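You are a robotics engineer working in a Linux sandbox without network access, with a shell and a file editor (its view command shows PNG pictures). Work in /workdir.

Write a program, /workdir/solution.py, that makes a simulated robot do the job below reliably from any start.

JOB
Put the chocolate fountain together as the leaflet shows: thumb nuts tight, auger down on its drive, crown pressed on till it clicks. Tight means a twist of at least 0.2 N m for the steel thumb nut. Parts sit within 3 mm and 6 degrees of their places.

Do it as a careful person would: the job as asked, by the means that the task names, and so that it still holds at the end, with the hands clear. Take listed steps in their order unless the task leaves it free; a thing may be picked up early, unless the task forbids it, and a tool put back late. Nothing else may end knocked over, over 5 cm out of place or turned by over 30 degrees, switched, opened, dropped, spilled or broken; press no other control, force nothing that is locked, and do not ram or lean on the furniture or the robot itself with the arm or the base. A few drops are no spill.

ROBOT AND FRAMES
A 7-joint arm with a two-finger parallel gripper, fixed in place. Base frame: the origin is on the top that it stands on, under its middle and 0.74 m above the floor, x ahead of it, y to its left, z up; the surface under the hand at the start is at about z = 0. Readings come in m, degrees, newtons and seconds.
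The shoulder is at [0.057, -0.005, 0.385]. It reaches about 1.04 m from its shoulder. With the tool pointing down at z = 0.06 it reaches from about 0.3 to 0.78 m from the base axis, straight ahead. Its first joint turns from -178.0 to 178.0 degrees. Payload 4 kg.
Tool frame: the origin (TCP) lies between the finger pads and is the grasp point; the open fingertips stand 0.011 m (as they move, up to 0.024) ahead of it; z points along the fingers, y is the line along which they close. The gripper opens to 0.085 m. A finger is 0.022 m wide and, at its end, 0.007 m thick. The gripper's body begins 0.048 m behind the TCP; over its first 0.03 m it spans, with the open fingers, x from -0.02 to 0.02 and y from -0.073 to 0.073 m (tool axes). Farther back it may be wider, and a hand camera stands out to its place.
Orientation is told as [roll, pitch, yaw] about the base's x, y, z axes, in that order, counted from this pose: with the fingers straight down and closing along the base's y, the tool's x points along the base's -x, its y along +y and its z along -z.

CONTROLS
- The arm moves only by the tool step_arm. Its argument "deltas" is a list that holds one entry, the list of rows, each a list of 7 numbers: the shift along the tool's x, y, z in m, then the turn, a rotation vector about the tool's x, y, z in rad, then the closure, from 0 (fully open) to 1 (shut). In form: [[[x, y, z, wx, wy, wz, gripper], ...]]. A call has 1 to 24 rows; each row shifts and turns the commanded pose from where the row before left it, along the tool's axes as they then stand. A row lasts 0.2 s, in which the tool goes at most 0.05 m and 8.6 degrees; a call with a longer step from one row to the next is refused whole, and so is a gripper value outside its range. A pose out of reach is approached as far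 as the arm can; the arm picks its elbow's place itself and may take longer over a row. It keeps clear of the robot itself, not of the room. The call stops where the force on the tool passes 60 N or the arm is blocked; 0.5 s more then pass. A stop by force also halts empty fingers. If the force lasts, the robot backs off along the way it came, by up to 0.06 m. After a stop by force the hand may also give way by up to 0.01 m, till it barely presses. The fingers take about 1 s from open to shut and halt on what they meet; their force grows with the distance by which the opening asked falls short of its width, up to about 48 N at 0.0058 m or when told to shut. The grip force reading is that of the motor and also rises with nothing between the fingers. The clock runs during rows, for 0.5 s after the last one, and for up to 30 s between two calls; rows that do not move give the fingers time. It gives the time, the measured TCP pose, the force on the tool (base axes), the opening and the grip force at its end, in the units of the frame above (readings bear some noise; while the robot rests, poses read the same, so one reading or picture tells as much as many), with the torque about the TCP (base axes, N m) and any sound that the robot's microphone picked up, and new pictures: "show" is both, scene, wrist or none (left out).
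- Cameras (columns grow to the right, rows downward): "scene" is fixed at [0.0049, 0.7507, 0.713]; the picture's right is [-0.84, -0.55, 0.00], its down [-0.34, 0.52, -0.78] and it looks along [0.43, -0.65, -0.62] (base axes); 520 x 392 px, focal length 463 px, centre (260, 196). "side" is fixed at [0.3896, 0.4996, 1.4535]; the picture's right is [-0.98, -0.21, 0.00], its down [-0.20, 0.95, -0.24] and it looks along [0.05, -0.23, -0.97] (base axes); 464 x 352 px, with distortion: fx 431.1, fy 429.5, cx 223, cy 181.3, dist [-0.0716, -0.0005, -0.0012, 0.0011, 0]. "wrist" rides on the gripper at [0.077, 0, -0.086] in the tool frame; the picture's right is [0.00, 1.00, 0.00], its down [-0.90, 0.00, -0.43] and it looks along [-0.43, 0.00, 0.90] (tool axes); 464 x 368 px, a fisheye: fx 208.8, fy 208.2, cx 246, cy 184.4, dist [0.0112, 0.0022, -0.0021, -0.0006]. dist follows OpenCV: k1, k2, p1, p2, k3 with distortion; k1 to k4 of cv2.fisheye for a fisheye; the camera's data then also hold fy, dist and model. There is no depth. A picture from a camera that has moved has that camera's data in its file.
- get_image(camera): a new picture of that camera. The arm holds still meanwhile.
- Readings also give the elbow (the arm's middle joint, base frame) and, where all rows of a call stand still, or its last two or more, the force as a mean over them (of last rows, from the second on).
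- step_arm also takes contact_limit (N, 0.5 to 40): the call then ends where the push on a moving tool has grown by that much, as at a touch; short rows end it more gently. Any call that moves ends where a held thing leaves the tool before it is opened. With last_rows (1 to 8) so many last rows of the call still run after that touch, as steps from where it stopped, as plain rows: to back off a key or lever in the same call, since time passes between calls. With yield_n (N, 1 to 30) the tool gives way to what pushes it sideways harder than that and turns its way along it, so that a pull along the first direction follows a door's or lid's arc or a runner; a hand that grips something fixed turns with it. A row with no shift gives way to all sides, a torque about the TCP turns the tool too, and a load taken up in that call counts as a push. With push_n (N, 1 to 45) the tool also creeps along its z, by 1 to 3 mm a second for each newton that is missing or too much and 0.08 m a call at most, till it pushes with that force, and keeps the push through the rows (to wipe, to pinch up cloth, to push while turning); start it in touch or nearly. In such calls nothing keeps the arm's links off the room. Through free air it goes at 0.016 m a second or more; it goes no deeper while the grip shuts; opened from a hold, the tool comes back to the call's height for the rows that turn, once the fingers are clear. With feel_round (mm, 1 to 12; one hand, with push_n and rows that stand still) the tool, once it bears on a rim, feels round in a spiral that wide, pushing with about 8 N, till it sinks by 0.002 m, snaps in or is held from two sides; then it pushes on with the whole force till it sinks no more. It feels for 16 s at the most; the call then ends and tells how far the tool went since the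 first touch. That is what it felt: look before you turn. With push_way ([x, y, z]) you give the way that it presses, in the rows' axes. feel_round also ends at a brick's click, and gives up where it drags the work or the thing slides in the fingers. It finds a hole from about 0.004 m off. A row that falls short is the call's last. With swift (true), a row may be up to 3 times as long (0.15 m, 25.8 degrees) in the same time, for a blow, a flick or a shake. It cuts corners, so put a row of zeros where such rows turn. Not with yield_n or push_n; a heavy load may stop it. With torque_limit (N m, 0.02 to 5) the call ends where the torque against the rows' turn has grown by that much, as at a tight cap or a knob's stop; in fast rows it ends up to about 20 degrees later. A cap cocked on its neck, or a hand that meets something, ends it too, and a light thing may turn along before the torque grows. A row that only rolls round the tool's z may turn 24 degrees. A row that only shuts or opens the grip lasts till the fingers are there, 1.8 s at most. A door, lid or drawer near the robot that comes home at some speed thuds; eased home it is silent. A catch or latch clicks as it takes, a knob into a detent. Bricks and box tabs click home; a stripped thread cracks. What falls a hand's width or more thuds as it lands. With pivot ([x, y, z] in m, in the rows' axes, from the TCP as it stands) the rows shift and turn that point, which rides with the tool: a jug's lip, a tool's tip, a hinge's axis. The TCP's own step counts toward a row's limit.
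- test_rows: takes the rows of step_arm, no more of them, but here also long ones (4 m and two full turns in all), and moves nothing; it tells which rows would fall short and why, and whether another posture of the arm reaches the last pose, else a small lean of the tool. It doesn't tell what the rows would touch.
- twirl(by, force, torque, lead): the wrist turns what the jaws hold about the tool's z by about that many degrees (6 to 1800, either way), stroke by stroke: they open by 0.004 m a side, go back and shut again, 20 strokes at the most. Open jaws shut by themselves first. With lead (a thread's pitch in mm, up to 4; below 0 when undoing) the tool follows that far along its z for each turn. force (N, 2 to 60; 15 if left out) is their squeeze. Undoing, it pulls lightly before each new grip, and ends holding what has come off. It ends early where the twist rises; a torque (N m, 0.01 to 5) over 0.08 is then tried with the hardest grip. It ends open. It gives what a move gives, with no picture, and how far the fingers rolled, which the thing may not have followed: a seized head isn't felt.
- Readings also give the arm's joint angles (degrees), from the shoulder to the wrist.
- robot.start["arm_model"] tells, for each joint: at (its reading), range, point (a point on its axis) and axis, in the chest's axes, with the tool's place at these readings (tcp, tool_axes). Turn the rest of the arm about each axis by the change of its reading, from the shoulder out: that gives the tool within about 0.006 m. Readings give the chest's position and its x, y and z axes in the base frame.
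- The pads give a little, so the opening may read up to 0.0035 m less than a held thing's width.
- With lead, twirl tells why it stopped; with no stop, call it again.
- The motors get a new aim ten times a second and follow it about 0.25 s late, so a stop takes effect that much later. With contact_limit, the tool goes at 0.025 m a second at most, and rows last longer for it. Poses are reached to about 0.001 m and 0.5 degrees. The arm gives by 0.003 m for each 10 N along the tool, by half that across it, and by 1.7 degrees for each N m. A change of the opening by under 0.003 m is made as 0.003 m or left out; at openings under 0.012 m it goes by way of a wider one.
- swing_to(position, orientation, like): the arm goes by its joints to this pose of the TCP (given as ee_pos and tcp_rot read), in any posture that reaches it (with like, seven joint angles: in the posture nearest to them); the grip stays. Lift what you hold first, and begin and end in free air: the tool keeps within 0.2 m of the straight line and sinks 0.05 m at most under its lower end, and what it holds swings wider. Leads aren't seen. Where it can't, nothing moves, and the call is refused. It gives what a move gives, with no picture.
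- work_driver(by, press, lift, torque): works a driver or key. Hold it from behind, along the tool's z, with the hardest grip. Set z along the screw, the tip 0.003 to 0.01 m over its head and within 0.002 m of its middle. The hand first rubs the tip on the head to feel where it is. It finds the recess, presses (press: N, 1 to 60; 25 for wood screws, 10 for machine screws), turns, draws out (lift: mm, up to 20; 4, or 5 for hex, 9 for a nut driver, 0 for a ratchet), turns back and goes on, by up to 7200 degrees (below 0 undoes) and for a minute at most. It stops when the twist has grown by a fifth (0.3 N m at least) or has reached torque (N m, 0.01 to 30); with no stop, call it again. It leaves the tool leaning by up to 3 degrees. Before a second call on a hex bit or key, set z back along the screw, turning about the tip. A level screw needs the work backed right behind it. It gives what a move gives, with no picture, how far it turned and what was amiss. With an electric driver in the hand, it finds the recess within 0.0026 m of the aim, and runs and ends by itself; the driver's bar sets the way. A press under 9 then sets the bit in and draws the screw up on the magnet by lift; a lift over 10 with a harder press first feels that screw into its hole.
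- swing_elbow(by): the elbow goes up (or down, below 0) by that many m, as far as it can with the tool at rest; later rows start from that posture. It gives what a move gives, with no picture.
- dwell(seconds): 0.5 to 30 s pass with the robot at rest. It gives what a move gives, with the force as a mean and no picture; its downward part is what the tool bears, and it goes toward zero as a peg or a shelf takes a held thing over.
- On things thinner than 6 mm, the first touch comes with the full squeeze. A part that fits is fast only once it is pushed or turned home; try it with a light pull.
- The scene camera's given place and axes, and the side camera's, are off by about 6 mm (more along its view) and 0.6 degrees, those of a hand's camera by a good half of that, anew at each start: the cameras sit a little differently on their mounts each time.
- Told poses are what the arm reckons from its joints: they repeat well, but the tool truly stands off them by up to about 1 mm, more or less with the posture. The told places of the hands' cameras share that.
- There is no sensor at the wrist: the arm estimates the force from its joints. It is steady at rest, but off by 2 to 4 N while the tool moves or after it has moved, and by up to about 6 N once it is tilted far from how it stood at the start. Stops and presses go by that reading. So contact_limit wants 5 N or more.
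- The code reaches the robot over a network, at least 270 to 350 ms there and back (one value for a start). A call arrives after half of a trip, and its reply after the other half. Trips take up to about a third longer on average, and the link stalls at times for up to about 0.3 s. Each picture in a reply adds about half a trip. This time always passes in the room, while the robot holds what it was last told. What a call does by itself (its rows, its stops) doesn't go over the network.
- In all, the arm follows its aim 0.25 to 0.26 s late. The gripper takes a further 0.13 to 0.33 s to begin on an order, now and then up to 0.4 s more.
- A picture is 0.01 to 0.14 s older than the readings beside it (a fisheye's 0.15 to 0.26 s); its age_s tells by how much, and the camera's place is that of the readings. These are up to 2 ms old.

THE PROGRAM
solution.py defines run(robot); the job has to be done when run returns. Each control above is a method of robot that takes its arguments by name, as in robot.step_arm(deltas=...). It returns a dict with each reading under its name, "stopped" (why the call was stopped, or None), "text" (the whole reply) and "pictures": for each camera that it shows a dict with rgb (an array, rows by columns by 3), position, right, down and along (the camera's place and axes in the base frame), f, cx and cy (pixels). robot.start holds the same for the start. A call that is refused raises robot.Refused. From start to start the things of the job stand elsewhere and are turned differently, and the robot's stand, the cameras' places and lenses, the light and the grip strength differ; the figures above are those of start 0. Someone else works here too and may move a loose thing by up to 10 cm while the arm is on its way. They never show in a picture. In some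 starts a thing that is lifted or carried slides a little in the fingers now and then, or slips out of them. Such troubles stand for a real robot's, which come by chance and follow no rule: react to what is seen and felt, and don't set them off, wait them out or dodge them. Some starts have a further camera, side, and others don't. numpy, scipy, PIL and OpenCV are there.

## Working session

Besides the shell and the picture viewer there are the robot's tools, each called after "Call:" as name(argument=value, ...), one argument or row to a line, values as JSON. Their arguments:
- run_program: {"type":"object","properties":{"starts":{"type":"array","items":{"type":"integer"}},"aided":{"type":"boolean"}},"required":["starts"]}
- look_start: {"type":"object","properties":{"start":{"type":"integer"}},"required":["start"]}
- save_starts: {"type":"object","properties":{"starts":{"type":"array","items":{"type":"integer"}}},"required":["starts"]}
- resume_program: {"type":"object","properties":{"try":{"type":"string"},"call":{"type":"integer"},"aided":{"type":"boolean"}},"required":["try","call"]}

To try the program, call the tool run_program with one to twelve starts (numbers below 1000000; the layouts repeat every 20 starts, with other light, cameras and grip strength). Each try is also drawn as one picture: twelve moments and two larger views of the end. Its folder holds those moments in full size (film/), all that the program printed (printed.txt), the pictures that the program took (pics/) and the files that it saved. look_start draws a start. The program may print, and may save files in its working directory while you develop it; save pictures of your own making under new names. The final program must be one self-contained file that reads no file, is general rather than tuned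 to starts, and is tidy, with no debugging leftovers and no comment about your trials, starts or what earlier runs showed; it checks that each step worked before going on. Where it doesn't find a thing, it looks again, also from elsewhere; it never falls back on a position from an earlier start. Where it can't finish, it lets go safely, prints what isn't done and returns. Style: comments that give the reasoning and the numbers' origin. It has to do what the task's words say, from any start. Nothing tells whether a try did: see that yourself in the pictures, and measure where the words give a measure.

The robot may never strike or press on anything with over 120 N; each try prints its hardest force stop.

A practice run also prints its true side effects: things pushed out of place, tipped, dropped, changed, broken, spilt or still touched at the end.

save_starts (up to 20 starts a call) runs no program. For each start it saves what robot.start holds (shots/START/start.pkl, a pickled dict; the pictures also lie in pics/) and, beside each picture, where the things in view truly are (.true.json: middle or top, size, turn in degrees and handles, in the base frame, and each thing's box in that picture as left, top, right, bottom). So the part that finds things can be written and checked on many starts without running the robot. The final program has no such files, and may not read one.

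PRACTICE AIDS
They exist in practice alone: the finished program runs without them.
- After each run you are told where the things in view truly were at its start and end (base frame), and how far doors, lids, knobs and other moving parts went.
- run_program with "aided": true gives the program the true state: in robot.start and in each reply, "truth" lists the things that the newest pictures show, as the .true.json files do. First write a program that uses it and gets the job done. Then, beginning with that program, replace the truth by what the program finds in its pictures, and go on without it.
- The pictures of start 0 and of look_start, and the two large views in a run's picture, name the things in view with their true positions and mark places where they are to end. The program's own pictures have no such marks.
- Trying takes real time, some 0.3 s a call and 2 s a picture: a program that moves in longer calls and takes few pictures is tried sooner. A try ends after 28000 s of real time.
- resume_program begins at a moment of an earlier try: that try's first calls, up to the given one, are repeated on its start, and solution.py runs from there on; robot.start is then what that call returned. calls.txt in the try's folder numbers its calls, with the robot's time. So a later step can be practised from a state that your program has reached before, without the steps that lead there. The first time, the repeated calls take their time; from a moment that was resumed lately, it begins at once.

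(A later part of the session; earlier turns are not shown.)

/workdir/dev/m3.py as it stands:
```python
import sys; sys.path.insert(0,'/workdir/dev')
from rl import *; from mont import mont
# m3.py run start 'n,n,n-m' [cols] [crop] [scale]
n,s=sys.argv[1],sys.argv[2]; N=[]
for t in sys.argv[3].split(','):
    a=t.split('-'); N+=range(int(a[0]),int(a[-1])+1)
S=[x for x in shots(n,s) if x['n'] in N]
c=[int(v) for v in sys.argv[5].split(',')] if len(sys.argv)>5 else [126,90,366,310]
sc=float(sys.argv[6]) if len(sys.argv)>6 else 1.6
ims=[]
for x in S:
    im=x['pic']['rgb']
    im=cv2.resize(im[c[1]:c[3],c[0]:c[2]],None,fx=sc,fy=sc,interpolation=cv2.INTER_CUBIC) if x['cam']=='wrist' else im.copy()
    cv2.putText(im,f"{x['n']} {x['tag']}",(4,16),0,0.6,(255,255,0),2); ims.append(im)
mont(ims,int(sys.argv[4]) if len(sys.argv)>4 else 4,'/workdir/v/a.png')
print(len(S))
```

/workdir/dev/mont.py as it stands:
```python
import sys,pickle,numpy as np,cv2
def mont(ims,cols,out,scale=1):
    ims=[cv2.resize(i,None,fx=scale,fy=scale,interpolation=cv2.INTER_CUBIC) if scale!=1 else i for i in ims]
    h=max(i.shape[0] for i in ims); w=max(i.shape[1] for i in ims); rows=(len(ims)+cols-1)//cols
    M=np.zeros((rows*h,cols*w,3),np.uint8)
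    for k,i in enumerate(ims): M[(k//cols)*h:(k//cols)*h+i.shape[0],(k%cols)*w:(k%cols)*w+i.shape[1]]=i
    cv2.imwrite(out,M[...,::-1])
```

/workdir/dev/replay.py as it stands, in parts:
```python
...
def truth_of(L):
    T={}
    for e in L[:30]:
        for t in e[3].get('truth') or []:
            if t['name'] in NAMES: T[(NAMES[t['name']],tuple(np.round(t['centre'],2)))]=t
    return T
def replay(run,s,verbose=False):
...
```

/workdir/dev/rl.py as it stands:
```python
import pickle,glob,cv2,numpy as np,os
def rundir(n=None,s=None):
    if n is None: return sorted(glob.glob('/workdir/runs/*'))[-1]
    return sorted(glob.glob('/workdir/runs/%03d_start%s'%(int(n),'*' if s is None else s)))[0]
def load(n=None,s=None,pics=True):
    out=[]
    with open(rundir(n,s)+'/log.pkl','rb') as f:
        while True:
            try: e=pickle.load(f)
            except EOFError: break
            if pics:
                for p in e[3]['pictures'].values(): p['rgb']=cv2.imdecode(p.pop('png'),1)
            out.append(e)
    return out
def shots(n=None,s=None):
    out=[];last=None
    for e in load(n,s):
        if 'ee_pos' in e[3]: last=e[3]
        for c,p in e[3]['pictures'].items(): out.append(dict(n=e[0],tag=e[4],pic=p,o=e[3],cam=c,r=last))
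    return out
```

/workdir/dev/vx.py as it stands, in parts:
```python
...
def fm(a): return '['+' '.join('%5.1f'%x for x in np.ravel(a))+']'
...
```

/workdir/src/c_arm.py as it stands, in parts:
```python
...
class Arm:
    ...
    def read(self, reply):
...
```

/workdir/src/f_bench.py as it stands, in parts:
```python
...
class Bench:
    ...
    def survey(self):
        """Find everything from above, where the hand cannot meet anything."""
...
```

```bash
cd /workdir && cat src/f_bench.py
```

```text
# ---------------------------------------------------------------------------- finding things

def view_pose(target, distance, side, lean):
    """The hand's pose that has the target in the picture's upper half, clear of the fingers."""
    axes = hand_axes(side, lean)
    sight = axes @ rot_y(-17.5) @ UP        # 8 degrees above the camera's axis
    return target - distance * sight - axes @ CAMERA_IN_HAND, axes


class Bench:
    """Where the things are, as far as the hand camera has told."""

    def __init__(self, arm):
        self.arm, self.room = arm, arm.room
        self.mount = np.zeros(6)
        self.things = {}
        self.board = None
        self.high_views = []

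    def look(self):
        arm = self.arm
        picture = arm.robot.get_image(camera='wrist')['pictures']['wrist']
        return View(picture, arm.p, arm.axes, min(arm.gap, WIDEST), self.mount)

    def look_at(self, target, distance, turn=0, lean=-10, aside=0.0):
        """A picture of a place, as near to the wanted viewpoint as the arm gets.

        turn: where the camera is to be, counted from the robot's side of the target.
        aside: how far the target is to lie off the picture's middle.
        """
        options, hand = [], self.arm.balls()
        for more, swerve, tip in itertools.product((0, 0.04, 0.1, 0.18), (0, 20, -20, 45, -45, 90),
                                                   (0, -12, 12, -25, 25)):
            side = bearing(-target) + turn + swerve
            pose = view_pose(target + aside * heading(side + 90), distance + more, side, lean + tip)
            if self.room.clearance(placed(hand, *pose)) > 0.026:
                options.append((1500 * more + 3 * abs(swerve) + 2 * abs(tip), [pose], None))
        self.arm.go_to_best(options)
        return self.look()

    def look_aside(self):
        """A picture from 5 cm to the side, and as much higher as the hand needs to get there."""
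        (p, axes), hand = self.arm.aim, self.arm.balls()
        poses = [(p + rise * UP + aside * axes[:, 1], axes)
                 for rise in (0.03, 0.06, 0.1, 0.15) for aside in (0.05, -0.05)]
        self.arm.go_to_best([(50 * rank, [pose], None) for rank, pose in enumerate(poses)
                             if self.room.clearance(placed(hand, *pose)) > 0.026])
        return self.look()

    def note(self, name, pose):
        self.things[name] = pose
        x, y, z = pose.foot
        if stands(pose):
            rings = [(x, y, inner, outer, z + bottom, z + top)
                     for inner, outer, bottom, top in SHAPES[kind(name)].body]
            rings += [(*(pose.foot + s * pose.axes[:, 0])[:2], 0, 0.015, z, z + 0.003)
                      for s in (-0.055, -0.032, 0.032, 0.055) if name == 'column']
        else:
            rings = [(x, y, 0, r, z - r, z + r)
                     for x, y, z, r in placed(body_balls(name), pose.foot, pose.axes)]
        self.room.rings[name] = rings

    def forget(self, name):
        self.things.pop(name, None)
        self.room.rings.pop(name, None)

    def note_board(self, view):
        self.board = green_board(view) or self.board
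        if self.board:
            middle, axes, half = self.board
            faces = [[*(s * axes[:, i]), s * axes[:, i] @ middle + half[i]]
                     for i in (0, 1) for s in (1, -1)]
            self.room.blocks['board'] = np.array(faces + [[*UP, BOARD_TOP]])

    def on_board(self, xy):
        middle, axes, half = self.board
        return (np.abs((xy[..., :2] - middle[:2]) @ axes[:2, :2]) < half).all(axis=-1)

    def floor(self, name, xy, tilt=0):
        """Height of a part's foot at level places; nan where it cannot be."""
        on_board, radius = self.on_board(xy), SHAPES[kind(name)].radius
        z = np.where(on_board, BOARD_TOP, TRAY_TOP if name in TIERS else 0)
        if name == 'auger' and not tilt:            # it stands only in its hole in the board
            z = np.where(on_board, 0.004, np.nan)
        for other, pose in self.things.items():
            off = np.linalg.norm(xy - middle_of(other, pose)[:2], axis=-1)
            if other != name:
                z[off < SHAPES[kind(other)].radius + 0.7 * radius] = np.nan
            if other == 'bowl' and kind(name) in ('seal', 'nut') and self.high_views:
                z[(off > 0.03) & (off < 0.08)] = BOWL_FLOOR         # where one may have dropped
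        return z + FALLEN[kind(name)][tilt] if tilt else z

    def sightings(self, name, views, centre, reach, tilt):
        """The poses at a tilt, round a place, in which a thing fits the pictures."""
        shape = SHAPES['lying column' if name == 'column' and tilt else kind(name)]
        any_turn = name == 'column' and not tilt
        for guess in search(views, SHAPES['tube'] if any_turn else shape, centre, reach,
                            lambda xy: self.floor(name, xy, tilt), tilt)[:16 if tilt % 180 else 8]:
            axes = best_turn(views, shape, guess.foot) if any_turn else guess.axes
            pose = fit(views, shape, guess.foot, axes, leeway(name, guess, 2.5))
            if pose.score > sure(name, pose) and is_red(views, pose) == (name == 'seal'):
                yield pose

    def find(self, name, views, centre, reach, tilts=(0,)):
        """Look for a thing round a place and note it; true if it is there."""
        found = [pose for tilt in tilts for pose in self.sightings(name, views, centre, reach, tilt)]
        DBG('find',name,[(int(np.degrees(np.arccos(p.axes[2,2]))),int(bearing(p.axes[:,2])),round(p.score,2)) for p in sorted(found,key=lambda p:-p.score)[:20:3]]) if len(tilts)>1 or tilts[0] else 0
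        if found:
            self.note(name, max(found, key=lambda pose: pose.score))
        return bool(found)

    def calibrate(self, views, names, spread):
        """Find the camera's true place on the hand from small round parts seen from many sides."""
        sightings = []
        marks = np.array([self.things[name].foot + 0.012 * UP for name in names])
        for view, (index, name) in itertools.product(views, enumerate(names)):
            pose = fit([view], SHAPES[kind(name)], self.things[name].foot, UPRIGHT,
                       (spread, spread, 0, 0, 0, 0))
            if pose.score > SURE[kind(name)]:
                sightings.append((view, index, view.pixels(pose.foot + 0.012 * UP)))

        def misses(x):
            for view in views:
                view.set_mount(x[:6])
            moved = marks + np.c_[x[6:].reshape(-1, 2), np.zeros(len(marks))]
            pixels = np.ravel([view.pixels(moved[index]) - uv for view, index, uv in sightings])
            # Sightings scatter by 0.25 pixels; the mount is told to be good to 4 mm, 0.35 degrees.
            return np.r_[pixels / 0.25, x[:3] / 0.004, x[3:6] / np.radians(0.35), x[6:] / 0.05]

        start = np.r_[self.mount, np.zeros(2 * len(marks))]
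        x = least_squares(misses, start, loss='soft_l1', x_scale=0.001).x
        misses(x)
        self.mount = x[:6]
        for name, shift in zip(names, x[6:].reshape(-1, 2)):
            self.note(name, self.things[name]._replace(foot=self.things[name].foot + at(shift, 0)))

    def note_leaflet(self, points):
        """Mark whatever stands high and is none of the fountain's parts: that is the leaflet."""
        points = points[(points[:, 2] > 0.04) & (points[:, 2] < 0.32) & ~self.on_board(points)
                        & (np.hypot(points[:, 0], points[:, 1]) > 0.22)]
        for name, pose in self.things.items():
            off = np.linalg.norm(points[:, :2] - pose.foot[:2], axis=1)
            points = points[off > SHAPES[kind(name)].radius + 0.04]
        company = (np.linalg.norm(points[:, None] - points, axis=2) < 0.04).sum(axis=1)
        posts = {tuple(p[:2] // 0.03): p for p in sorted(points[company > 4], key=lambda p: p[2])}
        self.room.rings['leaflet'] = [(x, y, 0, 0.03, 0, z + 0.02) for x, y, z in posts.values()]

    def survey(self):
        """Find everything from above, where the hand cannot meet anything."""
        arm = self.arm
        self.room.blocks['unknown'] = np.array([[*UP, 0.27]])       # the leaflet is the tallest
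        arm.shift(max(0.42 - arm.p[2], 0.01) * UP)
        # The stand may face the table or look along it to the right: either way, half left is free.
        views = []
        for direction in (45, 20, 70):
            views.append(self.look_at(0.5 * heading(direction), 0.6, lean=-5))
            self.note_board(views[-1])
            if self.board and self.find('bowl', views[-1:], self.board[0], 0.6):
                break
        else:
            raise Trouble('the base and the board of parts are not in sight')
        views.append(self.look_at(self.board[0], 0.42))
        self.note_board(views[-1])
        middle, bowl = self.board[0], self.things['bowl'].foot
        marks = [name for name in ('seal', 'sleeve 1', 'sleeve 2')
                 if self.find(name, views[-1:], middle, 0.22)]
        views.append(self.look_at(middle, 0.42, turn=-100))
        # The tiers and the leaflet lie beyond the base: two pairs of pictures look that way.
        back, beyond = heading(bearing(middle - bowl)), []
        for ahead, lean in ((0.2, 0), (0.45, 20)):
            target = bowl - ahead * back
            beyond.append(self.look_at(target, 0.62, wrap(bearing(back) - bearing(-target)), lean))
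            arm.shift(0.035 * back)
            beyond.append(self.look())
        self.calibrate(views + beyond[:2], marks, 4)
        for name in SMALL_PARTS:
            if name not in self.things:
                self.find(name, views[-2:], middle, 0.22)
        for name in TIERS:
            self.find(name, beyond[::2], bowl - 0.3 * back, 0.33)
        self.note_leaflet(np.vstack([printed_points(*beyond[:2]), printed_points(*beyond[2:])]))
        for name in SMALL_PARTS + TIERS:
            if name not in self.things:
                self.find_again(name, bowl - 0.3 * back if name in TIERS else middle)
        self.high_views = views
        del self.room.blocks['unknown']

    def look_closely(self):
        """Calibrate the camera from near by."""
        names = [name for name, pose in self.things.items()
                 if kind(name) in ('seal', 'sleeve', 'nut') and stands(pose)]
        middle = np.mean([self.things[name].foot for name in names], axis=0) + 0.012 * UP
        # Opposite sides tell the camera's sideways offset; shifts tell its distance and roll.
        views = [self.look_at(middle, 0.21, turn, lean, aside) for turn, lean, aside in
                 ((-80, 10, 0.09), (-80, 10, -0.09), (80, -15, -0.09), (80, -15, 0.09))]
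        self.calibrate(self.high_views + views, names, 2)

    def measure_base(self, shown):
        """Measure the base from opposite sides, so that errors of the camera's mount cancel.

        shown: what tells its turn, the bare 'studs' or the 'column'; None if that is hidden.
        """
        for _ in range(2):
            old = self.things['bowl']
            views = [self.look_at(at(old.foot, 0.075), 0.2 if shown == 'studs' else 0.3, turn, -17)
                     for turn in (70, -70)]
            bowl = fit(views, SHAPES['bowl'], old.foot, UPRIGHT, (4, 4, 0, 0, 0, 0))
            if bowl.score > SURE['bowl']:
                break
            self.find_again('bowl', old.foot)
        else:
            raise Trouble('the base cannot be measured')
        turn = 0
        if shown:
            shape, foot = SHAPES[shown], at(bowl.foot, 0 if shown == 'studs' else 0.072)
            axes = fit(views, shape, foot, best_turn(views, shape, foot),
                       (0.3, 0.3, 0, 0, 0, 2)).axes
            turn = wrap(bearing(axes[:, 0]) - bearing(old.axes[:, 0]), 180)     # studs keep order
        DBG('base moved',fm(1000*(bowl.foot-old.foot)[:2]),'turn %.1f'%turn,'%.2f'%bowl.score)
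        self.note('bowl', bowl._replace(axes=rot_z(turn) @ old.axes))

    def still_there(self, name, view):
        """Measure a resting part afresh in a close picture; false if it is not as it was noted."""
        old, shape = self.things[name], SHAPES[kind(name)]
        pose = fit([view], shape, old.foot, old.axes, leeway(name, old, 3))
        DBG('there',name,fm(1000*(pose.foot-old.foot)),'%.2f'%pose.score)
        if pose.score < 0.7 * sure(name, pose):
            return False
        if kind(name) == 'nut' and stands(old):
            # From afar it looks the same upside down; from near, that scores 0.65 of the truth.
            other = fit([view], shape, old.foot + shape.height * UP, old.axes @ rot_y(180),
                        leeway(name, old, 3))
            DBG('ends',name,'%.2f %.2f'%(pose.score,other.score))
            if other.score > 0.85 * pose.score:
                return False
        self.note(name, pose)
        return True

    def find_small(self, name, views, near, reach):
        """Go near the odd spots in the pictures to see if one is the part, and how it lies."""
        radius = SHAPES[kind(name)].radius
        grid = level_grid(near, reach + 2 * radius, 0.002, 0.0)
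        floor = self.floor(name, grid[..., :2])
        grid[..., 2] = np.nan_to_num(floor, nan=BOARD_TOP) + 0.8 * radius
        odd = odd_spots(views, grid, radius)
        spots = ((odd == maximum_filter(odd, 15)) & (odd > 0.02) & np.isfinite(floor)
                 & (np.abs(grid - near)[..., :2].max(axis=2) < reach))
        DBG('spots',[(fm(1000*s),'%.2f'%o) for s,o in zip(grid[spots][np.argsort(-odd[spots])[:4]],-np.sort(-odd[spots]))])
        for spot in grid[spots][np.argsort(-odd[spots])[:3]]:
            with suppress(Trouble):     # a spot that the hand cannot get near to is passed over
                close = [self.look_at(spot, 0.16, turn, 30) for turn in (45, -45)]
                if self.find(name, close, spot, radius + 0.005, (0, *FALLEN.get(kind(name), ()))):
                    return True
        return False

    def find_again(self, name, near):
        """Look for a thing round a place, then farther off, each time from two sides."""
        self.forget(name)
        shape, fallen = SHAPES[kind(name)], tuple(FALLEN.get(kind(name), ()))
        self.room.rings[name] = [(*near[:2], 0, 0.15, 0, BOARD_TOP + shape.height)]     # it may be anywhere
        for distance, reach, turns in ((0.3, 0.14, (0, 70)), (0.45, 0.3, (-70, 30))):
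            views = [self.look_at(at(near, 0.02), distance, turn) for turn in turns]
            for other, pose in list(self.things.items()):       # a neighbour may have been moved
                if (self.on_board(pose.foot) and stands(pose) and apart(pose.foot, near) < 0.14
                        and fit(views, SHAPES[kind(other)], pose.foot, pose.axes,
                                leeway(other, pose, 2)).score < 0.7 * SURE[kind(other)]):
                    DBG('neighbour gone',other)
                    self.find(other, views, pose.foot, 0.12)
            found = kind(name) != 'nut' and self.find(name, views, near, reach)
            if not found and name in SMALL_PARTS:
                found = (self.find(name, views, near, reach, fallen) if shape.height > 0.1
                         else self.find_small(name, views, near, reach))
            if found:
                DBG('found',name,fm(1000*self.things[name].foot),fm(self.things[name].axes[:,2]),'%.2f'%self.things[name].score)
                return
        raise Trouble(f'the {kind(name)} is not to be found')
```

```bash
cd /workdir && cat src/g_hand.py
```

```text
# ---------------------------------------------------------------------------- handling parts

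# width: as the jaws read it.  hold: height of the grip above the part's foot.  depth: how far
# ahead of the TCP that point lies.  leans: of the hand, the preferred one first.  mouth: height
# in the part of the hole that has to find its mate.  play: half of what that hole forgives.
Grip = namedtuple('Grip', 'width hold depth leans mouth play')
GRIPS = {
    'seal': Grip(0.026, 0.0065, 0.0205, (0, 8, -8), 0, 0.002),
    'column': Grip(0.038, 0.152, 0.008, (15, 22, 8, 30), 0, 0.0008),
    'nut': Grip(0.026, 0.011, 0.018, (20, 26, 32, 38, 44), 0, 0.001),
    'auger': Grip(0.012, 0.188, 0.018, (0, 10, -10, 18, -18), 0, 0.002),
    # What goes down the column is held from the side, so that the palm passes the auger's tip.
    'large': Grip(0.045, 0.040, 0.011, (-62, -66, -58), 0.0245, 0.0012),
    'middle': Grip(0.045, 0.040, 0.011, (-54, -58, -50, -62), 0.0245, 0.0012),
    'small': Grip(0.045, 0.040, 0.011, (-42, -35, -50, -58), 0.0245, 0.0012),
    'sleeve': Grip(0.0455, 0.018, 0.011, (-56, -60, -52, -45, -64), 0, 0.0012),
    'crown': Grip(0.055, 0.022, 0.010, (0, 8, -8, 16), 0, 0.0015),
}
# A long part that lies is gripped at a slant and brought upright on the way; the column is then
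# held nearer to its balance.
LYING_GRIPS = {'column': GRIPS['column']._replace(hold=0.1, leans=(45, 52, 40, 60)),
               'auger': GRIPS['auger']._replace(leans=(45, -45, 35, -55, 55, -65))}
ALL_SIDES = range(0, 360, 15)


def grip_pose(grip, foot, side, lean, top=UP):
    """The hand's pose on a part whose axis points along `top`."""
    axes = hand_axes(side, lean)
    # The pads, 0.022 wide, keep their lower corner 2 mm above the part's foot.
    corner = (fingertip(grip.width) - grip.depth) * -axes[2, 2] + 0.011 * abs(axes[2, 0])
    return foot + max(grip.hold, corner + 0.002) * top - grip.depth * axes[:, 2], axes


class Hand:
    """Takes a part, keeps track of how it sits in the fingers, and sets it down."""

    def __init__(self, bench):
        self.bench, self.arm, self.room = bench, bench.arm, bench.room
        self.name = None        # of the held part
        self.part = None        # its Pose in the tool frame
        self.source = None      # the hand's pose where it was taken
        self.grip = None

    def opening(self, spare):
        return min(self.grip.width + spare, WIDEST)

    def crowding(self, pose, lift, spare, skip):
        """A cost for how near the open hand comes to other things on its way down to a pose."""
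        ground = 'board' if self.bench.on_board(pose[0] + 0.018 * pose[1][:, 2]) else 'table'
        hand = hand_balls(self.opening(spare))
        gap = min(self.room.clearance(placed(hand, *raised(pose, h)), (ground, *skip))
                  for h in np.linspace(0, lift, 4))
        return 3000 * max(0, 0.012 - gap) if gap > 0.003 else np.inf

    def ways_to_take(self, name, lean):
        """The ways down onto a part that give the hand this lean once the part is upright."""
        part = self.bench.things[name]
        if lies(part):
            side, tipped = bearing(part.axes[:, 2]) + 180 * (lean > 0), lean - 90 * np.sign(lean)
            poses = [grip_pose(self.grip, part.foot, side, tipped, part.axes[:, 2])]
        else:
            across = bearing(part.axes[:, 1])
            poses = [grip_pose(self.grip, part.foot, side, lean)
                     for side in ((across, across + 180) if name == 'column' else ALL_SIDES)]
        return [(self.crowding(pose, 0.06, 0.024, [name]), [raised(pose, 0.06), pose], lean)
                for pose in poses]

    def ways_to_tip(self, name, part):
        """The ways to grip a small fallen part, each with the lean at which to set it down again.

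        A right angle between the two leans turns it from upside down onto its side, and from
        there upright.  Where the hand has no room for that, it only gets a better heading.
        """
        top, ways = part.axes[:, 2], []
        ground = part.foot[2] - FALLEN[kind(name)][90 if lies(part) else 180]
        spot = part.foot + 0.014 * top      # the least height at which slanted pads can hold
        spot = at(spot, max(spot[2] - 0.014, ground))
        for lean, after in ((-55, 35), (-45, 45), (45, -45), (35, -55), (0, 0))[:4 + lies(part)]:
            # The hand starts on the side of the part's top.
            for side in [bearing(top) + 180 * (lean < 0)] if lies(part) else ALL_SIDES:
                pose = grip_pose(GRIPS['nut'], spot, side, lean)
                ways.append((self.crowding(pose, 0.06, 0.024, [name]) + 400 * (lean == after),
                             [raised(pose, 0.06), pose], (after, at(spot, ground))))
        return ways

    def tip(self, lean, spot):
        """Set the held part down on a spot at this lean, so that it is easy to take up again."""
        arm, name, ways = self.arm, self.name, []
        for side in ALL_SIDES:
            axes = hand_axes(side, lean)
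            part = Pose(spot, axes @ self.part.axes, 1)
            cost = 0
            if lies(part):
                part = part._replace(foot=spot + FALLEN[kind(name)][90] * UP)
                then = next(arm.ranked(self.ways_to_tip(name, part), arm.q), None)
                cost = then.cost if then else np.inf
            pose = (part.foot - axes @ self.part.foot, axes)
            ways.append((cost + self.crowding(pose, 0.06, 0.016, []), [raised(pose, 0.06), pose],
                         None))
        arm.touch_down(arm.go_to_best(ways).poses[1])
        self.let_go()
        self.withdraw()

    def best_lean(self, name, places):
        """The lean that suits both where the part is and places(lean), where it is to go."""
        arm, costs = self.arm, {}
        for rank, lean in enumerate(self.grip.leans):
            if costs and min(costs.values()) < 25 * rank + 60:
                break
            pick = next(arm.ranked(self.ways_to_take(name, lean), arm.q), None)
            place = pick and next(arm.ranked(places(lean), pick.q), None)
            if place:
                costs[lean] = pick.cost + place.cost + 25 * rank
        if not costs:
            raise Trouble('no grip for it is within reach')
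        return min(costs, key=costs.get)

    def come_to(self, name, ways):
        """Bring the open jaws round a part.  Returns the way taken, or None if the part is not
        as it was noted."""
        arm, bench = self.arm, self.bench
        old = bench.things[name]
        arm.jaws(self.opening(0.024))
        way = arm.go_to_best(ways)
        if bench.still_there(name, bench.look()):
            new, (p, axes) = bench.things[name], way.poses[1]
            turn = rot_z(bearing(new.axes[:, 0]) - bearing(old.axes[:, 0]))
            pose = (new.foot + turn @ (p - old.foot), turn @ axes)
            arm.move(raised(pose, 0.04))
            if (not arm.move(pose, step=0.005, contact_limit=10)
                    and bench.still_there(name, bench.look())
                    and np.linalg.norm(bench.things[name].foot - new.foot) < 0.005):
                return way
            arm.move(raised(pose, 0.06))
        print(f'{name}: not as it was, looking again')
        bench.find_again(name, middle_of(name, old))
        return None

    def lift(self, name):
        """Shut the jaws on a part, note how it sits in them, and lift it."""
        arm, bench = self.arm, self.bench
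        self.source = arm.aim
        arm.jaws(max(self.grip.width - 0.012, 0))       # far enough under its width for full force
        if abs(arm.gap - self.grip.width) > 0.004:
            raise Trouble(f'the jaws closed to {1000 * arm.gap:.0f} mm')
        # The jaws have centred it.  It still rests, so one picture tells its place exactly.
        part, across = bench.things[name], arm.axes[:, 1]
        held = part.foot + part.axes[:, 2] * (part.axes[:, 2] @ (arm.p - part.foot))
        turn = 0 if name == 'column' else wrap(bearing(across) - bearing(part.axes[:, 0]), 180)
        bench.forget(name)
        self.name = name
        self.hold(fit([bench.look()], SHAPES[kind(name)],
                      part.foot - across * (across @ (held - arm.p)), rot_z(turn) @ part.axes,
                      leeway(name, part, 0.6)))
        arm.shift(0.06 * UP, step=0.015)

    def take(self, name, places):
        """Pick a part up so that it can go to places(lean); returns that lean."""
        bench = self.bench
        for _ in range(9):          # a nut that lies upside down takes four rounds
            part, self.grip = bench.things[name], GRIPS[kind(name)]
            if stands(part) or name in LYING_GRIPS:
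                self.grip = self.grip if stands(part) else LYING_GRIPS[name]
                lean = self.best_lean(name, places)
                if self.come_to(name, self.ways_to_take(name, lean)):
                    self.lift(name)
                    return lean
            elif way := self.come_to(name, self.ways_to_tip(name, part)):
                print(f'{name}: it has fallen over, turning it up')
                self.lift(name)
                self.tip(*way.extra)
                bench.find_again(name, part.foot)
        raise Trouble('could not get hold of it')

    def hold(self, pose):
        arm = self.arm
        self.part = Pose((pose.foot - arm.p) @ arm.axes, arm.axes.T @ pose.axes, pose.score)
        arm.load = placed(body_balls(self.name), self.part.foot, self.part.axes)

    def held_pose(self):
        arm = self.arm
        return Pose(arm.p + arm.axes @ self.part.foot, arm.axes @ self.part.axes, self.part.score)

    def holds(self):
        return bool(self.name) and abs(self.arm.gap - self.grip.width) < 0.006

    def check_hold(self, view):
        """See whether the part has slid in the fingers, and note how it sits now."""
        name, old, grip = self.name, self.held_pose(), self.grip
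        if not self.holds():
            raise Lost('the jaws are empty')
        # Its own x runs from pad to pad: it can sink, and pivot about that line.  One picture
        # tells distance poorly, so a shift along the line of sight is read as sinking.
        pivot, spin = {'auger': (0.5, 0), 'nut': (0.5, 0), 'column': (1.5, 2)}.get(kind(name), (2, 0))
        new = fit([view], SHAPES[kind(name)], old.foot, old.axes, (0.5, 0.3, 3, pivot, 0.2, spin))
        if new.score < 0.7 * old.score:
            wide = fit([view], SHAPES[kind(name)], old.foot, old.axes,
                       (0.7, 3, 6, 3.5 * pivot, 0.5, spin))
            new = wide if wide.score > new.score + 0.05 else new
        holes = np.array([[side * STUD / 1000 * (name == 'column'), 0, grip.mouth]
                          for side in (1, -1)])
        shifts = new.foot - old.foot + holes @ (new.axes - old.axes).T
        sunk, aside = abs(shifts[0, 2]), np.hypot(*shifts.T[:2]).max()
        tilt = np.degrees(np.linalg.norm(np.cross(old.axes[:, 2], new.axes[:, 2])))
        DBG('hold',name,fm(1000*shifts.mean(0)@old.axes),'%.1f'%(1000*aside),'tilt %.1f'%tilt,'s %.2f/%.2f'%(new.score,old.score))
        if new.score < 0.2:
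            return
        if sunk > 0.0025 and kind(name) in ('column', 'nut'):
            # Their holes forgive less than such a reading may be off: they get a new grip.
            raise Trouble('it has slid in the fingers')
        if aside > grip.play or sunk > 0.003 or tilt > 5:
            self.hold(new._replace(score=old.score))

    def pose_for(self, foot, yaw=None):
        """The hand's nearest pose that has the part upright with its foot at a place."""
        axes = self.arm.aim[1]
        axes = rot_of(np.cross(axes @ self.part.axes[:, 2], UP)) @ axes
        if yaw is not None:
            axes = rot_z(wrap(yaw - bearing(axes @ self.part.axes[:, 0]), 180)) @ axes
        return foot - axes @ self.part.foot, axes

    def sink(self, place, z, step, limit, yaw=None):
        """Lower the part toward a height till it meets something; the height that it got to."""
        self.arm.move(self.pose_for(at(place, z), yaw), step=step, contact_limit=limit)
        return self.held_pose().foot[2]

    def enter(self, place, rim, past, yaw):
        """Start the part on its mate; where it is stopped, try round about.  Returns where.

        rim: height of its foot when it meets its mate.  past: a height that shows it is on.
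        """
        offsets = [np.zeros(3)] + [2 * self.grip.play * ring * heading(a + 30 * ring)
                                   for ring in (1, 2) for a in (0, 180, 60, 240, 120, 300)]
        for offset in offsets:
            self.sink(place + offset, rim + 0.008, 0.005, SLIDE, yaw)
            self.check_hold(self.bench.look())
            self.sink(place + offset, rim + 0.006, 0.005, SLIDE, yaw)
            stop = self.sink(place + offset, past - 0.004, 0.002, TOUCH, yaw)
            DBG('enter',self.name,fm(1000*offset[:2]),'stop %.1f'%(1000*stop),fm(self.arm.force))
            if stop < past:
                return place + offset
            self.arm.shift(max(rim + 0.006 - stop, 0.004) * UP, step=0.004)
        raise Trouble('it does not go onto its place')

    def set_down(self, place, early):
        """Lower the part till it bears on its place, which may be up to `early` higher."""
        stop = self.held_pose().foot[2]
        for _ in range(4):          # rubbing on the way down can end a move as a touch does
            if stop > place[2] + early + 0.006:
                stop = self.sink(place, place[2] + early + 0.003, 0.005, SLIDE)
        for _ in range(3):
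            stop = self.sink(place, place[2] - 0.010, 0.002, TOUCH)
            DBG('down',self.name,'stop %.1f'%(1000*(stop-place[2])),fm(self.arm.force))
            if stop < place[2] + early:
                break
        if not place[2] - 0.008 < stop < place[2] + early + 0.005:
            raise Trouble('it does not come to rest at the right height')

    def let_go(self):
        """Open the jaws; the part is noted where they leave it."""
        self.bench.note(self.name, self.held_pose())
        self.name, self.arm.load = None, None
        self.arm.jaws(self.opening(0.016))

    def withdraw(self):
        arm = self.arm
        back = arm.aim[0] - 0.03 * arm.aim[1][:, 2]
        with suppress(OutOfReach):      # the next way is planned from where the hand got to
            arm.move((back, arm.aim[1]), (back + 0.03 * UP, arm.aim[1]), step=0.015)

    def put_back(self):
        """Return the held part to where it was taken."""
        self.arm.go_to_best([(0, [raised(self.source, 0.06), self.source], None)])
        self.arm.touch_down(self.source)
        self.let_go()
```

```bash
cd /workdir && cat src/h_job.py
```

```text
# ---------------------------------------------------------------------------- the job

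# The leaflet's order.  Heights of a part's foot: in the finished fountain, where it meets the rim
# of its mate, where it is surely past that rim, and where it may rest when it is first set down.
Seat = namedtuple('Seat', 'home rim past rest')
SEATS = {
    'seal': Seat(0.060, 0.080, 0.078, 0.077),
    'column': Seat(0.072, 0.093, 0.083, 0.076),
    'nut 1': Seat(0.0755, 0.093, 0.086, 0.086),
    'nut 2': Seat(0.0755, 0.093, 0.086, 0.086),
    'auger': Seat(0.068, 0.242, 0.232, 0.081),
    'large': Seat(0.100, 0.2175, 0.208, 0.104),
    'sleeve 1': Seat(0.142, 0.242, 0.233, 0.146),
    'middle': Seat(0.143, 0.2175, 0.208, 0.147),
    'sleeve 2': Seat(0.185, 0.242, 0.233, 0.189),
    'small': Seat(0.186, 0.2175, 0.208, 0.190),
    'crown': Seat(0.232, 0.242, 0.238, 0.237),
}
AUGER_TOP = 0.268
PITCH = 0.00125
NUT_LOOSE, NUT_SHUT = 0.036, 0.018      # openings between strokes and during them


class Job:
    def __init__(self, robot):
        self.arm = Arm(robot, Room())
        self.bench = Bench(self.arm)
        self.hand = Hand(self.bench)
        self.done = []
        self.correction = np.zeros(3)   # where the column was felt, from the base's middle

    def prepare(self):
        self.bench.survey()
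        self.bench.look_closely()
        self.measure_base()

    def measure_base(self):
        bench = self.bench
        column = bench.things.get('column')
        bare = not column or apart(column.foot, bench.things['bowl'].foot) > 0.1
        bench.measure_base('studs' if bare else 'column' if 'nut 2' not in self.done else None)
        for name in self.done:
            bench.note(name, Pose(self.home(name), bench.things['bowl'].axes, 1))

    def home(self, name):
        bowl = self.bench.things['bowl']
        side = {'nut 1': 1, 'nut 2': -1}.get(name, 0)
        return at(bowl.foot + side * STUD / 1000 * bowl.axes[:, 0], SEATS[name].home)

    def sides_of_stud(self, name, lean):
        """The first and the last side of a stud from which a leaning hand clears the column."""
        outward = bearing(self.home(name) - self.bench.things['bowl'].foot)
        free = max(60, lean + 38)           # this leaves 4 mm
        return outward + free, outward - free

    def ways_home(self, name, lean):
        """The ways in which the hand can come down with a part on its home."""
        hand, seat, home = self.hand, SEATS[name], self.home(name)
        lift = (AUGER_TOP if 'auger' in self.done else seat.rim) + 0.03 - seat.home
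        if kind(name) == 'nut':
            poses = [grip_pose(hand.grip, home, side, lean)
                     for side in np.linspace(*self.sides_of_stud(name, lean), 9)]
            return [(4 * abs(index - 4), [raised(pose, lift), pose], None)
                    for index, pose in enumerate(poses)]
        across = bearing(self.bench.things['bowl'].axes[:, 1])
        poses = [grip_pose(hand.grip, home, side, lean)
                 for side in ((across, across + 180) if name == 'column' else ALL_SIDES)]
        mates = {'auger': ['column'], 'crown': ['column', 'auger']}.get(name, [])
        return [(hand.crowding(pose, lift, 0.016, [name, *mates]), [raised(pose, lift), pose], None)
                for pose in poses]

    def base_shift(self, view):
        """How the base seems to lie off its noted place from here.

        The arm's own error changes with its posture, by up to 1 mm; more is a false reading.
        """
        bowl = self.bench.things['bowl']
        seen = fit([view], SHAPES['bowl'], bowl.foot, UPRIGHT, (1, 1, 0, 0, 0, 0))
        DBG('base',fm(1000*(seen.foot-bowl.foot)[:2]),'%.2f'%seen.score)
        if seen.score < 0.25:
            raise Trouble('the base is not where it was')
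        return (seen.foot - bowl.foot) * (apart(seen.foot, bowl.foot) < 0.0012)

    def place(self, name):
        """Fetch a part, start it on its mate, lower it till it bears and let go."""
        hand, seat = self.hand, SEATS[name]
        lean = hand.take(name, lambda lean: self.ways_home(name, lean))
        self.arm.go_to_best(self.ways_home(name, lean))
        view = self.bench.look()
        hand.check_hold(view)
        in_bowl = kind(name) in ('seal', 'column', 'nut')
        aim = self.home(name) + (self.base_shift(view) if in_bowl else self.correction)
        yaw = bearing(self.bench.things['bowl'].axes[:, 0]) if name == 'column' else None
        aim = hand.enter(aim, seat.rim, seat.past, yaw)
        if not in_bowl and name != 'auger':
            self.correction = (self.correction + aim - self.home(name)) / 2
        hand.set_down(aim, seat.rest - seat.home)
        hand.let_go()
        hand.withdraw()

    def seen_home(self, name, views, height):
        """A part's pose at about this height on its mate, or None if it does not show there."""
        shape, bowl = SHAPES['tip' if name == 'auger' else kind(name)], self.bench.things['bowl']
        pose = fit(views, shape, at(self.home(name), height), bowl.axes,
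                   (1.5, 1.5, 4, 0, 0, name == 'column'))
        DBG('seen',name,fm(1000*(pose.foot-self.home(name))),'%.2f'%pose.score)
        return pose if pose.score > 0.2 else None

    def height(self, name):
        """How far above its home a part stands, by pictures from where the hand has left it."""
        bench = self.bench
        views = [bench.look(), bench.look_aside()]
        self.base_shift(views[1])       # the part is in its place only if the base still is
        pose = self.seen_home(name, views, bench.things[name].foot[2])
        if not pose:
            raise Trouble('it is not to be seen in its place')
        bench.note(name, pose)
        return pose.foot[2] - SEATS[name].home

    def press_home(self, name, opening, face, is_home):
        """Press on a part's face with the fingertips astride the shaft, harder and harder.

        is_home is asked after each push, with the height that is left.
        """
        arm = self.arm
        end = self.home(name) + self.correction + (face + fingertip(opening)) * UP
        arm.jaws(opening)
        _, pose = arm.go_to_best([(0, [(end + h * UP, hand_axes(side, 0)) for h in (0.05, 0)], None)
                                  for side in ALL_SIDES]).poses
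        arm.touch_down(pose)
        pressed = False
        for force in (14, 20, 26, 32, 38, 45):
            arm.press(force)
            DBG('press',force,'%.1f'%(1000*(arm.p[2]-end[2])),fm(arm.force),arm.gap,arm.snapped)
            pressed = is_home(arm.p[2] - end[2])
            if pressed:
                break
        arm.shift(0.065 * UP, step=0.012)
        arm.aim = (arm.p, arm.axes)     # the push has taken the aim deeper than the hand
        arm.jaws(0.05)                  # out of the camera's way
        if not pressed:
            raise Trouble('it does not go home')

    def strokes(self, name):
        """The arcs round a stud along which the hand may turn its nut."""
        ways = []
        for lean, span in itertools.product(GRIPS['nut'].leans, (90, 45)):  # flats are 45 apart
            first, last = self.sides_of_stud(name, lean)
            for index, side in enumerate(np.linspace(first, last + span, 5)):
                poses = [grip_pose(GRIPS['nut'], self.home(name), side - span * share, lean)
                         for share in (0, 0.5, 1)]
                ways.append((2.5 * (90 - span) + 1.5 * lean + 5 * abs(index - 2),
                             [raised(poses[0], 0.06), *poses], (side, span, lean)))
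        return ways

    def measure_nut(self, name, views):
        """Note where a nut is on its stud, if the pictures show it well; true if they do."""
        foot = self.bench.things[name].foot
        pose = fit(views, SHAPES['nut'], foot, UPRIGHT, (1, 1, 1.5, 0, 0, 0))
        DBG('nut',fm(1000*(pose.foot-foot)),'z %.1f'%(1000*pose.foot[2]),'%.2f'%pose.score,fm(self.arm.force))
        if pose.score > 0.3:
            self.bench.note(name, pose)
        return pose.score > 0.3

    def pries_jaws(self, poses):
        """Turn the shut jaws through the poses one by one; true if the nut forces them apart.

        The torque reading is too coarse to prove a nut tight, but the jaws are not: they press
        its flats, 10 mm wide, with 38 N or more, so it takes 0.38 N m to turn them off these.
        """
        gaps = [self.arm.gap]
        for pose in poses:
            self.arm.move(pose)
            gaps.append(self.arm.gap)
            if gaps[-1] > min(gaps) + 0.0008:       # the corners are 2 mm wider than the flats
                DBG('pried',fm(1000*np.array(gaps)))
                return True
        DBG('not pried',fm(1000*np.array(gaps)))
        return False

    def screw(self, name):
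        """Turn a nut down its stud, stroke by stroke, till it is tight."""
        arm, bench, home = self.arm, self.bench, SEATS[name].home
        arm.jaws(NUT_LOOSE)
        first, span, lean = arm.go_to_best(self.strokes(name)).extra

        def hand_at(turned):
            foot = bench.things[name].foot - turned / 360 * PITCH * UP
            return grip_pose(GRIPS['nut'], foot, first - turned, lean)

        def arc(start, end):
            return [hand_at(a) for a in np.linspace(start, end, int(abs(end - start) / 8.3) + 2)[1:]]

        def turned():
            return wrap(first - bearing(np.cross(UP, arm.aim[1][:, 1])))

        if arm.move(hand_at(0), step=0.005, contact_limit=SLIDE):
            raise Trouble('the jaws do not get round it')
        back, stiff = [], False
        for stroke in range(12 * 360 // span):          # the thread has six and a half turns
            arm.move(*back, hand_at(0), (*hand_at(0), NUT_SHUT), turn=8.5)
            if arm.gap < GRIPS['nut'].width - 0.004:
                raise Trouble('it is not on its stud')
            foot, views = bench.things[name].foot, []
            if stiff or foot[2] <= home:
                if self.pries_jaws(arc(0, span)):
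                    break
                stiff = False
            else:
                # Now and then, pictures from both ends of a stroke keep the jaws on the nut.
                views = [bench.look()] if stroke % 6 == 0 else []
                stiff = arm.move(*arc(0, span), turn=8.5, torque_limit=0.4)
                if stiff: DBG('stop',stroke,'%.0f'%turned())
            if stiff or not views or not self.measure_nut(name, views + [bench.look()]):
                z = max(foot[2] - turned() / 360 * PITCH, home)
                bench.note(name, Pose(at(foot, z), UPRIGHT, 1))
            back = [(*arm.aim, NUT_LOOSE), *arc(turned(), 0)]
        else:
            raise Trouble('it does not get tight')
        arm.move((*arm.aim, NUT_LOOSE), *arc(turned(), 0), turn=8.5)
        views = [bench.look()]
        arm.move(*arc(0, span), turn=8.5)
        self.measure_nut(name, views + [bench.look()])
        self.hand.withdraw()
        if bench.things[name].foot[2] > home + 0.003:
            raise Trouble('it is tight before it is down')

    def seat_auger(self):
        """Its socket slips onto the square drive unless the corners meet: then it is turned on."""
        arm, grip = self.arm, GRIPS['auger']
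        for _ in range(4):
            if self.height('auger') < 0.004:        # on top of the drive it stands 9 mm high
                return
            foot = at(self.home('auger'), self.bench.things['auger'].foot[2])
            turns = [[grip_pose(grip, foot, side + a, 0) for a in (0, 20, 40)] for side in ALL_SIDES]
            _, *turn = arm.go_to_best([(0, [raised(t[0], 0.05), *t], None) for t in turns]).poses
            if not arm.move(turn[0], step=0.005, contact_limit=SLIDE):
                arm.move((*turn[0], 0), *turn[1:], (*turn[-1], grip.width + 0.016))
            self.hand.withdraw()
        raise Trouble('it is not down on its drive')

    def fasten(self, name):
        """Do what a part needs once it sits on its mate, and see that it is home.

        Tiers and sleeves need nothing: they were felt to bear at the right height on the column.
        """
        if kind(name) == 'nut':
            return self.screw(name)
        if name == 'auger':
            return self.seat_auger()
        if name == 'seal':          # a push fit on the drive, down to the bowl's floor
            self.press_home(name, 0.016, 0.008, lambda left: left < 0.0007)
        if name == 'crown':
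            self.press_home(name, 0.021, 0.014, lambda left: self.arm.snapped)
        if name in ('seal', 'crown'):
            self.bench.note(name, Pose(self.home(name), UPRIGHT, 1))
        if name in ('seal', 'column', 'crown') and self.height(name) > 0.004:
            raise Trouble('it is not down in its place')

    def free_hand(self):
        """After a failed step: set down what is held, and draw the open hand back."""
        arm, hand = self.arm, self.hand
        arm.aim = (arm.p, arm.axes)
        if hand.holds():
            try:
                hand.put_back()
            except Trouble as trouble:
                print(f'while putting it back: {trouble}')
                arm.aim = (arm.p, arm.axes)
        if hand.name:
            hand.let_go()
        else:
            arm.jaws(min(arm.gap + 0.012, WIDEST))
        hand.withdraw()

    def locate(self, name):
        """Find a part after a failed step; true if it sits on its mate."""
        bench, seat = self.bench, SEATS[name]
        last = middle_of(name, bench.things[name]) if name in bench.things else bench.board[0]
        if apart(last, bench.things['bowl'].foot) < 0.1:
            home = self.home(name)
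            side = bearing(home - bench.things['bowl'].foot) - bearing(-home)
            target = home + SHAPES[kind(name)].height * UP * (name == 'auger')
            views = [bench.look_at(target, 0.18, wrap(side) * (kind(name) == 'nut') + turn, 10)
                     for turn in (40, -40)]
            pose = self.seen_home(name, views, (seat.home + seat.rest) / 2)
            if pose and pose.foot[2] < seat.rest + 0.006:
                bench.note(name, pose)
                return True
        bench.find_again(name, last)
        return False

    def fit_part(self, name):
        """Fit a part; after a failed step, see how things stand and go on from there."""
        trouble = None
        for _ in range(7):
            try:
                if trouble:
                    self.free_hand()
                # The base may have been moved, also by the tightening of the nuts.
                if not isinstance(trouble, Lost) and (trouble or name == 'auger'):
                    self.measure_base()
                if not (trouble and self.locate(name)):
                    self.arm.snapped = False
                    self.place(name)
                self.fasten(name)
                self.done.append(name)
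                return
            except Trouble as new:
                print(f'{name}: {new}')
                DBG('TROUBLE',new)
                trouble = new
        raise trouble


def run(robot):
    job = Job(robot)
    try:
        job.prepare()
        for name in SEATS:
            job.fit_part(name)
    except Trouble as trouble:
        print(f'Stopped: {trouble}.  Not fitted:',
              ', '.join(name for name in SEATS if name not in job.done))
        try:
            job.free_hand()
        except Trouble as trouble:
            print(f'The hand could not draw back: {trouble}')
    else:
        print('The fountain is put together.')
```

```bash
cd /workdir && ls runs | tail -32 | tr '\n' ' ' && cat dev/replay.py && cat dev/ed.py && cat dev/hook.py && cat dev/r.py && cat dev/vx.py
```

```text
020_start40 020_start42 020_start43 020_start44 020_start45 020_start46 020_start47 020_start48 020_start50 020_start51 020_start52 020_start53 021_start21 021_start41 022_start21 022_start42 022_start44 022_start50 023_start40 023_start45 023_start46 023_start51 024_start40 025_start46 026_start46 027_start46 028_start41 028_start47 028_start48 028_start50 028_start52 028_start53 exec(open('/workdir/dev/vx.py').read())
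import time
class Out(Exception): pass
def truth_of(L):
    T={}
    for e in L[:30]:
        for t in e[3].get('truth') or []:
            if t['name'] in NAMES: T[(NAMES[t['name']],tuple(np.round(t['centre'],2)))]=t
    return T
def replay(run,s,verbose=False):
    L=load(run,s); W=iter(wrist(run,s)[1:])
    class Rb: start=L[0][3]
    j=Job(Rb); b=j.bench
    def look():
        x=next(W,None)
        if x is None: raise Out
        return view_of(x,b.mount)
    b.look=look; b.look_at=lambda *a,**k: look(); j.arm.shift=lambda *a,**k: None
    return j,L
if __name__=='__main__':
  for s in sys.argv[2:]:
    j,L=replay(int(sys.argv[1]),int(s)); b=j.bench; t0=time.time()
    DBG=lambda *a: print('  ',*a)
    try: b.survey()
    except (Trouble,Out) as e: print(repr(e))
    T=truth_of(L); out=[]
    for k,p in b.things.items():
        c=[t for (n,_),t in T.items() if n==kind(k)]
        out.append('%s %.0f/%.2f'%(k[:3],1000*min([apart(t['centre'],middle_of(k,p)) for t in c],default=9),p.score))
    print(s,*out,'%.0fs'%(time.time()-t0),flush=True)
def sub(f,a,b):
    f='/workdir/src/'+f; s=open(f).read(); assert s.count(a)==1,(f,a,s.count(a)); open(f,'w').write(s.replace(a,b))
def cut(f,a,b,new):
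    f='/workdir/src/'+f; s=open(f).read(); i=s.index(a); j=s.index(b,i) if b else len(s); open(f,'w').write(s[:i]+new+s[j:])
# ---- dev hook
import pickle, time
class Rec:
    def __init__(s,robot):
        s._r=robot; s.start=robot.start; s.Refused=robot.Refused; s.log=[]; s.n=0; s.tag=''; s.truth={}
        s._note('start',{},robot.start)
    def _note(s,name,kw,o):
        if o.get('truth') is not None: s.last_truth=o['truth']
        d={k:v for k,v in o.items() if k not in('pictures',)}
        d['pictures']={c:dict({k:v for k,v in p.items() if k!='rgb'},png=cv2.imencode('.png',p['rgb'])[1]) for c,p in (o.get('pictures') or {}).items()}
        with open('log.pkl','ab') as f: pickle.dump((s.n,name,kw,d,s.tag),f)
    def __getattr__(s,name):
        def call(**kw):
            o=getattr(s._r,name)(**kw); s.n+=1; s._note(name,kw,o); return o
        return call
def brief(o):
    t=[l for l in o['text'].split('\n') if not l.startswith(('chest','elbow','joint','clock','ee_pos','tcp_rot','ft_','finger','gripper','mean'))]
    return f"t{o['clock']} p{o['ee_pos']} r{o['tcp_rot']} F{o['ft_force']} M{o['ft_torque']} gap{o['finger_gap']} gf{o['gripper_force']} {' | '.join(t)[:260]}"


def fm(a): return '['+' '.join('%.1f'%x for x in np.ravel(a))+']'
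R=[None]
def DBG(*a):
    with open('dbg.txt','a') as f: print(R[0].n,*a,file=f)
_run=run; _fit=Job.fit_part
def _fit2(self,name):
    R[0].tag=name; DBG('==',name,self.arm.reply['clock']); b=self.bench
    with open('state.pkl','ab') as f: pickle.dump((R[0].n,name,{k:tuple(v) for k,v in b.things.items()},b.mount,b.room.rings,b.room.blocks,b.board,list(self.done),self.correction),f)
    _fit(self,name)
Job.fit_part=_fit2
def run(robot):
    R[0]=Rec(robot); _run(R[0])
import sys,glob,pickle,json,os; sys.path.insert(0,'/workdir/dev')
for f in sorted(glob.glob('/workdir/src/*.py')): exec(compile(open(f).read(),f,'exec'))
from rl import shots,load
from mont import mont
NAMES={'shaft seal':'seal','fountain column':'column','fountain auger':'auger','large fountain tier':'large','middle fountain tier':'middle','small fountain tier':'small','spacer sleeve':'sleeve','fountain crown':'crown','steel thumb nut':'nut','chocolate fountain base':'bowl','fountain leaflet':'leaflet','fountain tray':'tray','fountain parts board':'board'}
def pose_of(r): return np.array(r['ee_pos']),Rotation.from_euler('xyz',r['tcp_rot'],degrees=True).as_matrix()@FINGERS_DOWN
def view_of(s,mount=np.zeros(6)):
    v=View(s['pic'],*pose_of(s['r']),min(s['r']['finger_gap'],0.085),mount); v.tag=s['tag']; v.n=s['n']; v.r=s['r']
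    v.truth=[dict(t,k=NAMES[t['name']],foot=at(t['centre'],t['foot_top_z'][0])) for t in (s['o'].get('truth') or []) if t['name'] in NAMES]
    return v
def wrist(n,s): return [x for x in shots(n,s) if x['cam']=='wrist']
def crop(v,pt,half,scale,wires=(),text=''):
    c=v.pixels(np.array(pt)); M=np.array([[scale,0,half*scale-scale*c[0]],[0,scale,half*scale-scale*c[1]]])
    im=cv2.warpAffine(np.clip(v.rgb,0,255).astype(np.uint8),M,(int(2*half*scale),)*2,flags=cv2.INTER_CUBIC)
    for P,col in wires:
        for u in v.pixels(P)@M[:,:2].T+M[:,2]: cv2.circle(im,(int(round(u[0]*16)),int(round(u[1]*16))),14,col,-1,cv2.LINE_AA,4)
    cv2.putText(im,text,(3,14),0,0.45,(255,255,0),1); return im
def drawn(v,wire,body,P):
    W=P.foot+wire[:,:3]@P.axes.T
    return W[v.shows(W)&unhidden(wire,body,(v.origin-P.foot)@P.axes)]
def drawn(v,shape,P):
    W=P.foot+shape.wire((v.origin-P.foot)@P.axes)[:,:3]@P.axes.T
    return W[v.shows(W)]
MOUNTS=pickle.load(open('/workdir/dev/mounts2.pkl','rb'))
def fm(a): return '['+' '.join('%5.1f'%x for x in np.ravel(a))+']'
def tilt_of(axes): return np.degrees(np.arccos(np.clip(axes[2,2],-1,1)))
def states(n,s):
    out=[]
    with open(sorted(glob.glob('/workdir/runs/%03d_start%d'%(n,s)))[0]+'/state.pkl','rb') as f:
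        while True:
            try: out.append(pickle.load(f))
            except EOFError: return out
def DBG(*a): pass
```

```bash
cd /workdir && cat runs/028_start41/printed.txt | head; cat runs/028_start41/dbg.txt | head -20; cat > /tmp/t1.py <<'E'
exec(open('/workdir/dev/replay.py').read().split("if __name__")[0])
j,L=replay(28,41); b=j.bench
old=b.sightings
def s2(name,views,centre,reach,tilt):
    r=list(old(name,views,centre,reach,tilt))
    print(name,tilt,[(fm(1000*p.foot),round(p.score,2)) for p in r][:4]); return r
b.sightings=s2
try: b.survey()
except (Trouble,Out) as e: print(repr(e))
for k,p in b.things.items(): print(k,fm(1000*p.foot),round(p.score,2))
for k,t in truth_of(L).items(): print(k)
E
python3 /tmp/t1.py; python3 dev/m3.py 28 41 '1-12' 2
```

```text
Stopped: the crown is not to be found.  Not fitted: seal, column, nut 1, nut 2, auger, large, sleeve 1, middle, sleeve 2, small, crown
20 find column [(92, 27, 0.37), (91, 22, 0.31), (91, -155, 0.26)]
20 found column [184.3 254.4 45.1] [0.9 0.5 -0.0] 0.37
24 spots [('[206.0 245.4 42.8]', '0.04')]
30 spots [('[206.0 241.4 42.8]', '0.04'), ('[-72.0 157.4 22.8]', '0.03')]
bowl 0 [('[462.3 152.4   0.0]', 0.45)]
seal 0 [('[303.1 264.3  20.0]', 0.61)]
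sleeve 1 0 [('[185.6 323.2  20.0]', 0.35), ('[134.1 377.2  20.0]', 0.32)]
sleeve 2 0 [('[134.1 377.2  20.0]', 0.32)]
column 0 []
auger 0 [('[ 47.8 307.3   4.0]', 0.49), ('[195.2 262.3   4.0]', 0.27)]
crown 0 []
nut 1 0 [('[218.8 398.6  20.0]', 0.58), ('[280.1 353.1  20.0]', 0.58)]
nut 2 0 [('[280.1 353.1  20.0]', 0.58)]
large 0 [('[631.4 -180.9   4.0]', 0.29)]
middle 0 [('[618.8 -26.0   4.0]', 0.39)]
small 0 [('[750.7 -78.6   4.0]', 0.31)]
column 0 []
column 91.8 [('[183.4 256.4  44.3]', 0.36), ('[184.3 254.4  45.1]', 0.37), ('[178.9 260.7  44.6]', 0.31), ('[326.3 321.3  44.4]', 0.27)]
crown 0 []
crown 0 []
Out()
bowl [462.3 152.4   0.0] 0.45
seal [300.6 260.7  20.0] 0.61
sleeve 1 [182.9 320.3  20.0] 0.35
sleeve 2 [130.7 374.2  20.0] 0.32
auger [ 47.8 307.3   4.0] 0.49
nut 1 [218.8 398.6  20.0] 0.58
nut 2 [280.1 353.1  20.0] 0.58
large [631.4 -180.9   4.0] 0.29
middle [618.8 -26.0   4.0] 0.39
small [750.7 -78.6   4.0] 0.31
column [184.3 254.4  45.1] 0.37
('bowl', (np.float64(0.46), np.float64(0.15), np.float64(0.05)))
('seal', (np.float64(0.3), np.float64(0.26), np.float64(0.02)))
('column', (np.float64(0.26), np.float64(0.3), np.float64(0.04)))
('auger', (np.float64(0.05), np.float64(0.31), np.float64(0.1)))
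('large', (np.float64(0.63), np.float64(-0.18), np.float64(0.02)))
('sleeve', (np.float64(0.23), np.float64(0.22), np.float64(0.03)))
('middle', (np.float64(0.61), np.float64(-0.02), np.float64(0.02)))
('sleeve', (np.float64(0.18), np.float64(0.32), np.float64(0.03)))
('small', (np.float64(0.75), np.float64(-0.07), np.float64(0.02)))
('crown', (np.float64(0.13), np.float64(0.37), np.float64(0.03)))
('nut', (np.float64(0.28), np.float64(0.35), np.float64(0.03)))
('nut', (np.float64(0.22), np.float64(0.4), np.float64(0.03)))
('board', (np.float64(0.17), np.float64(0.29), np.float64(0.01)))
5
```

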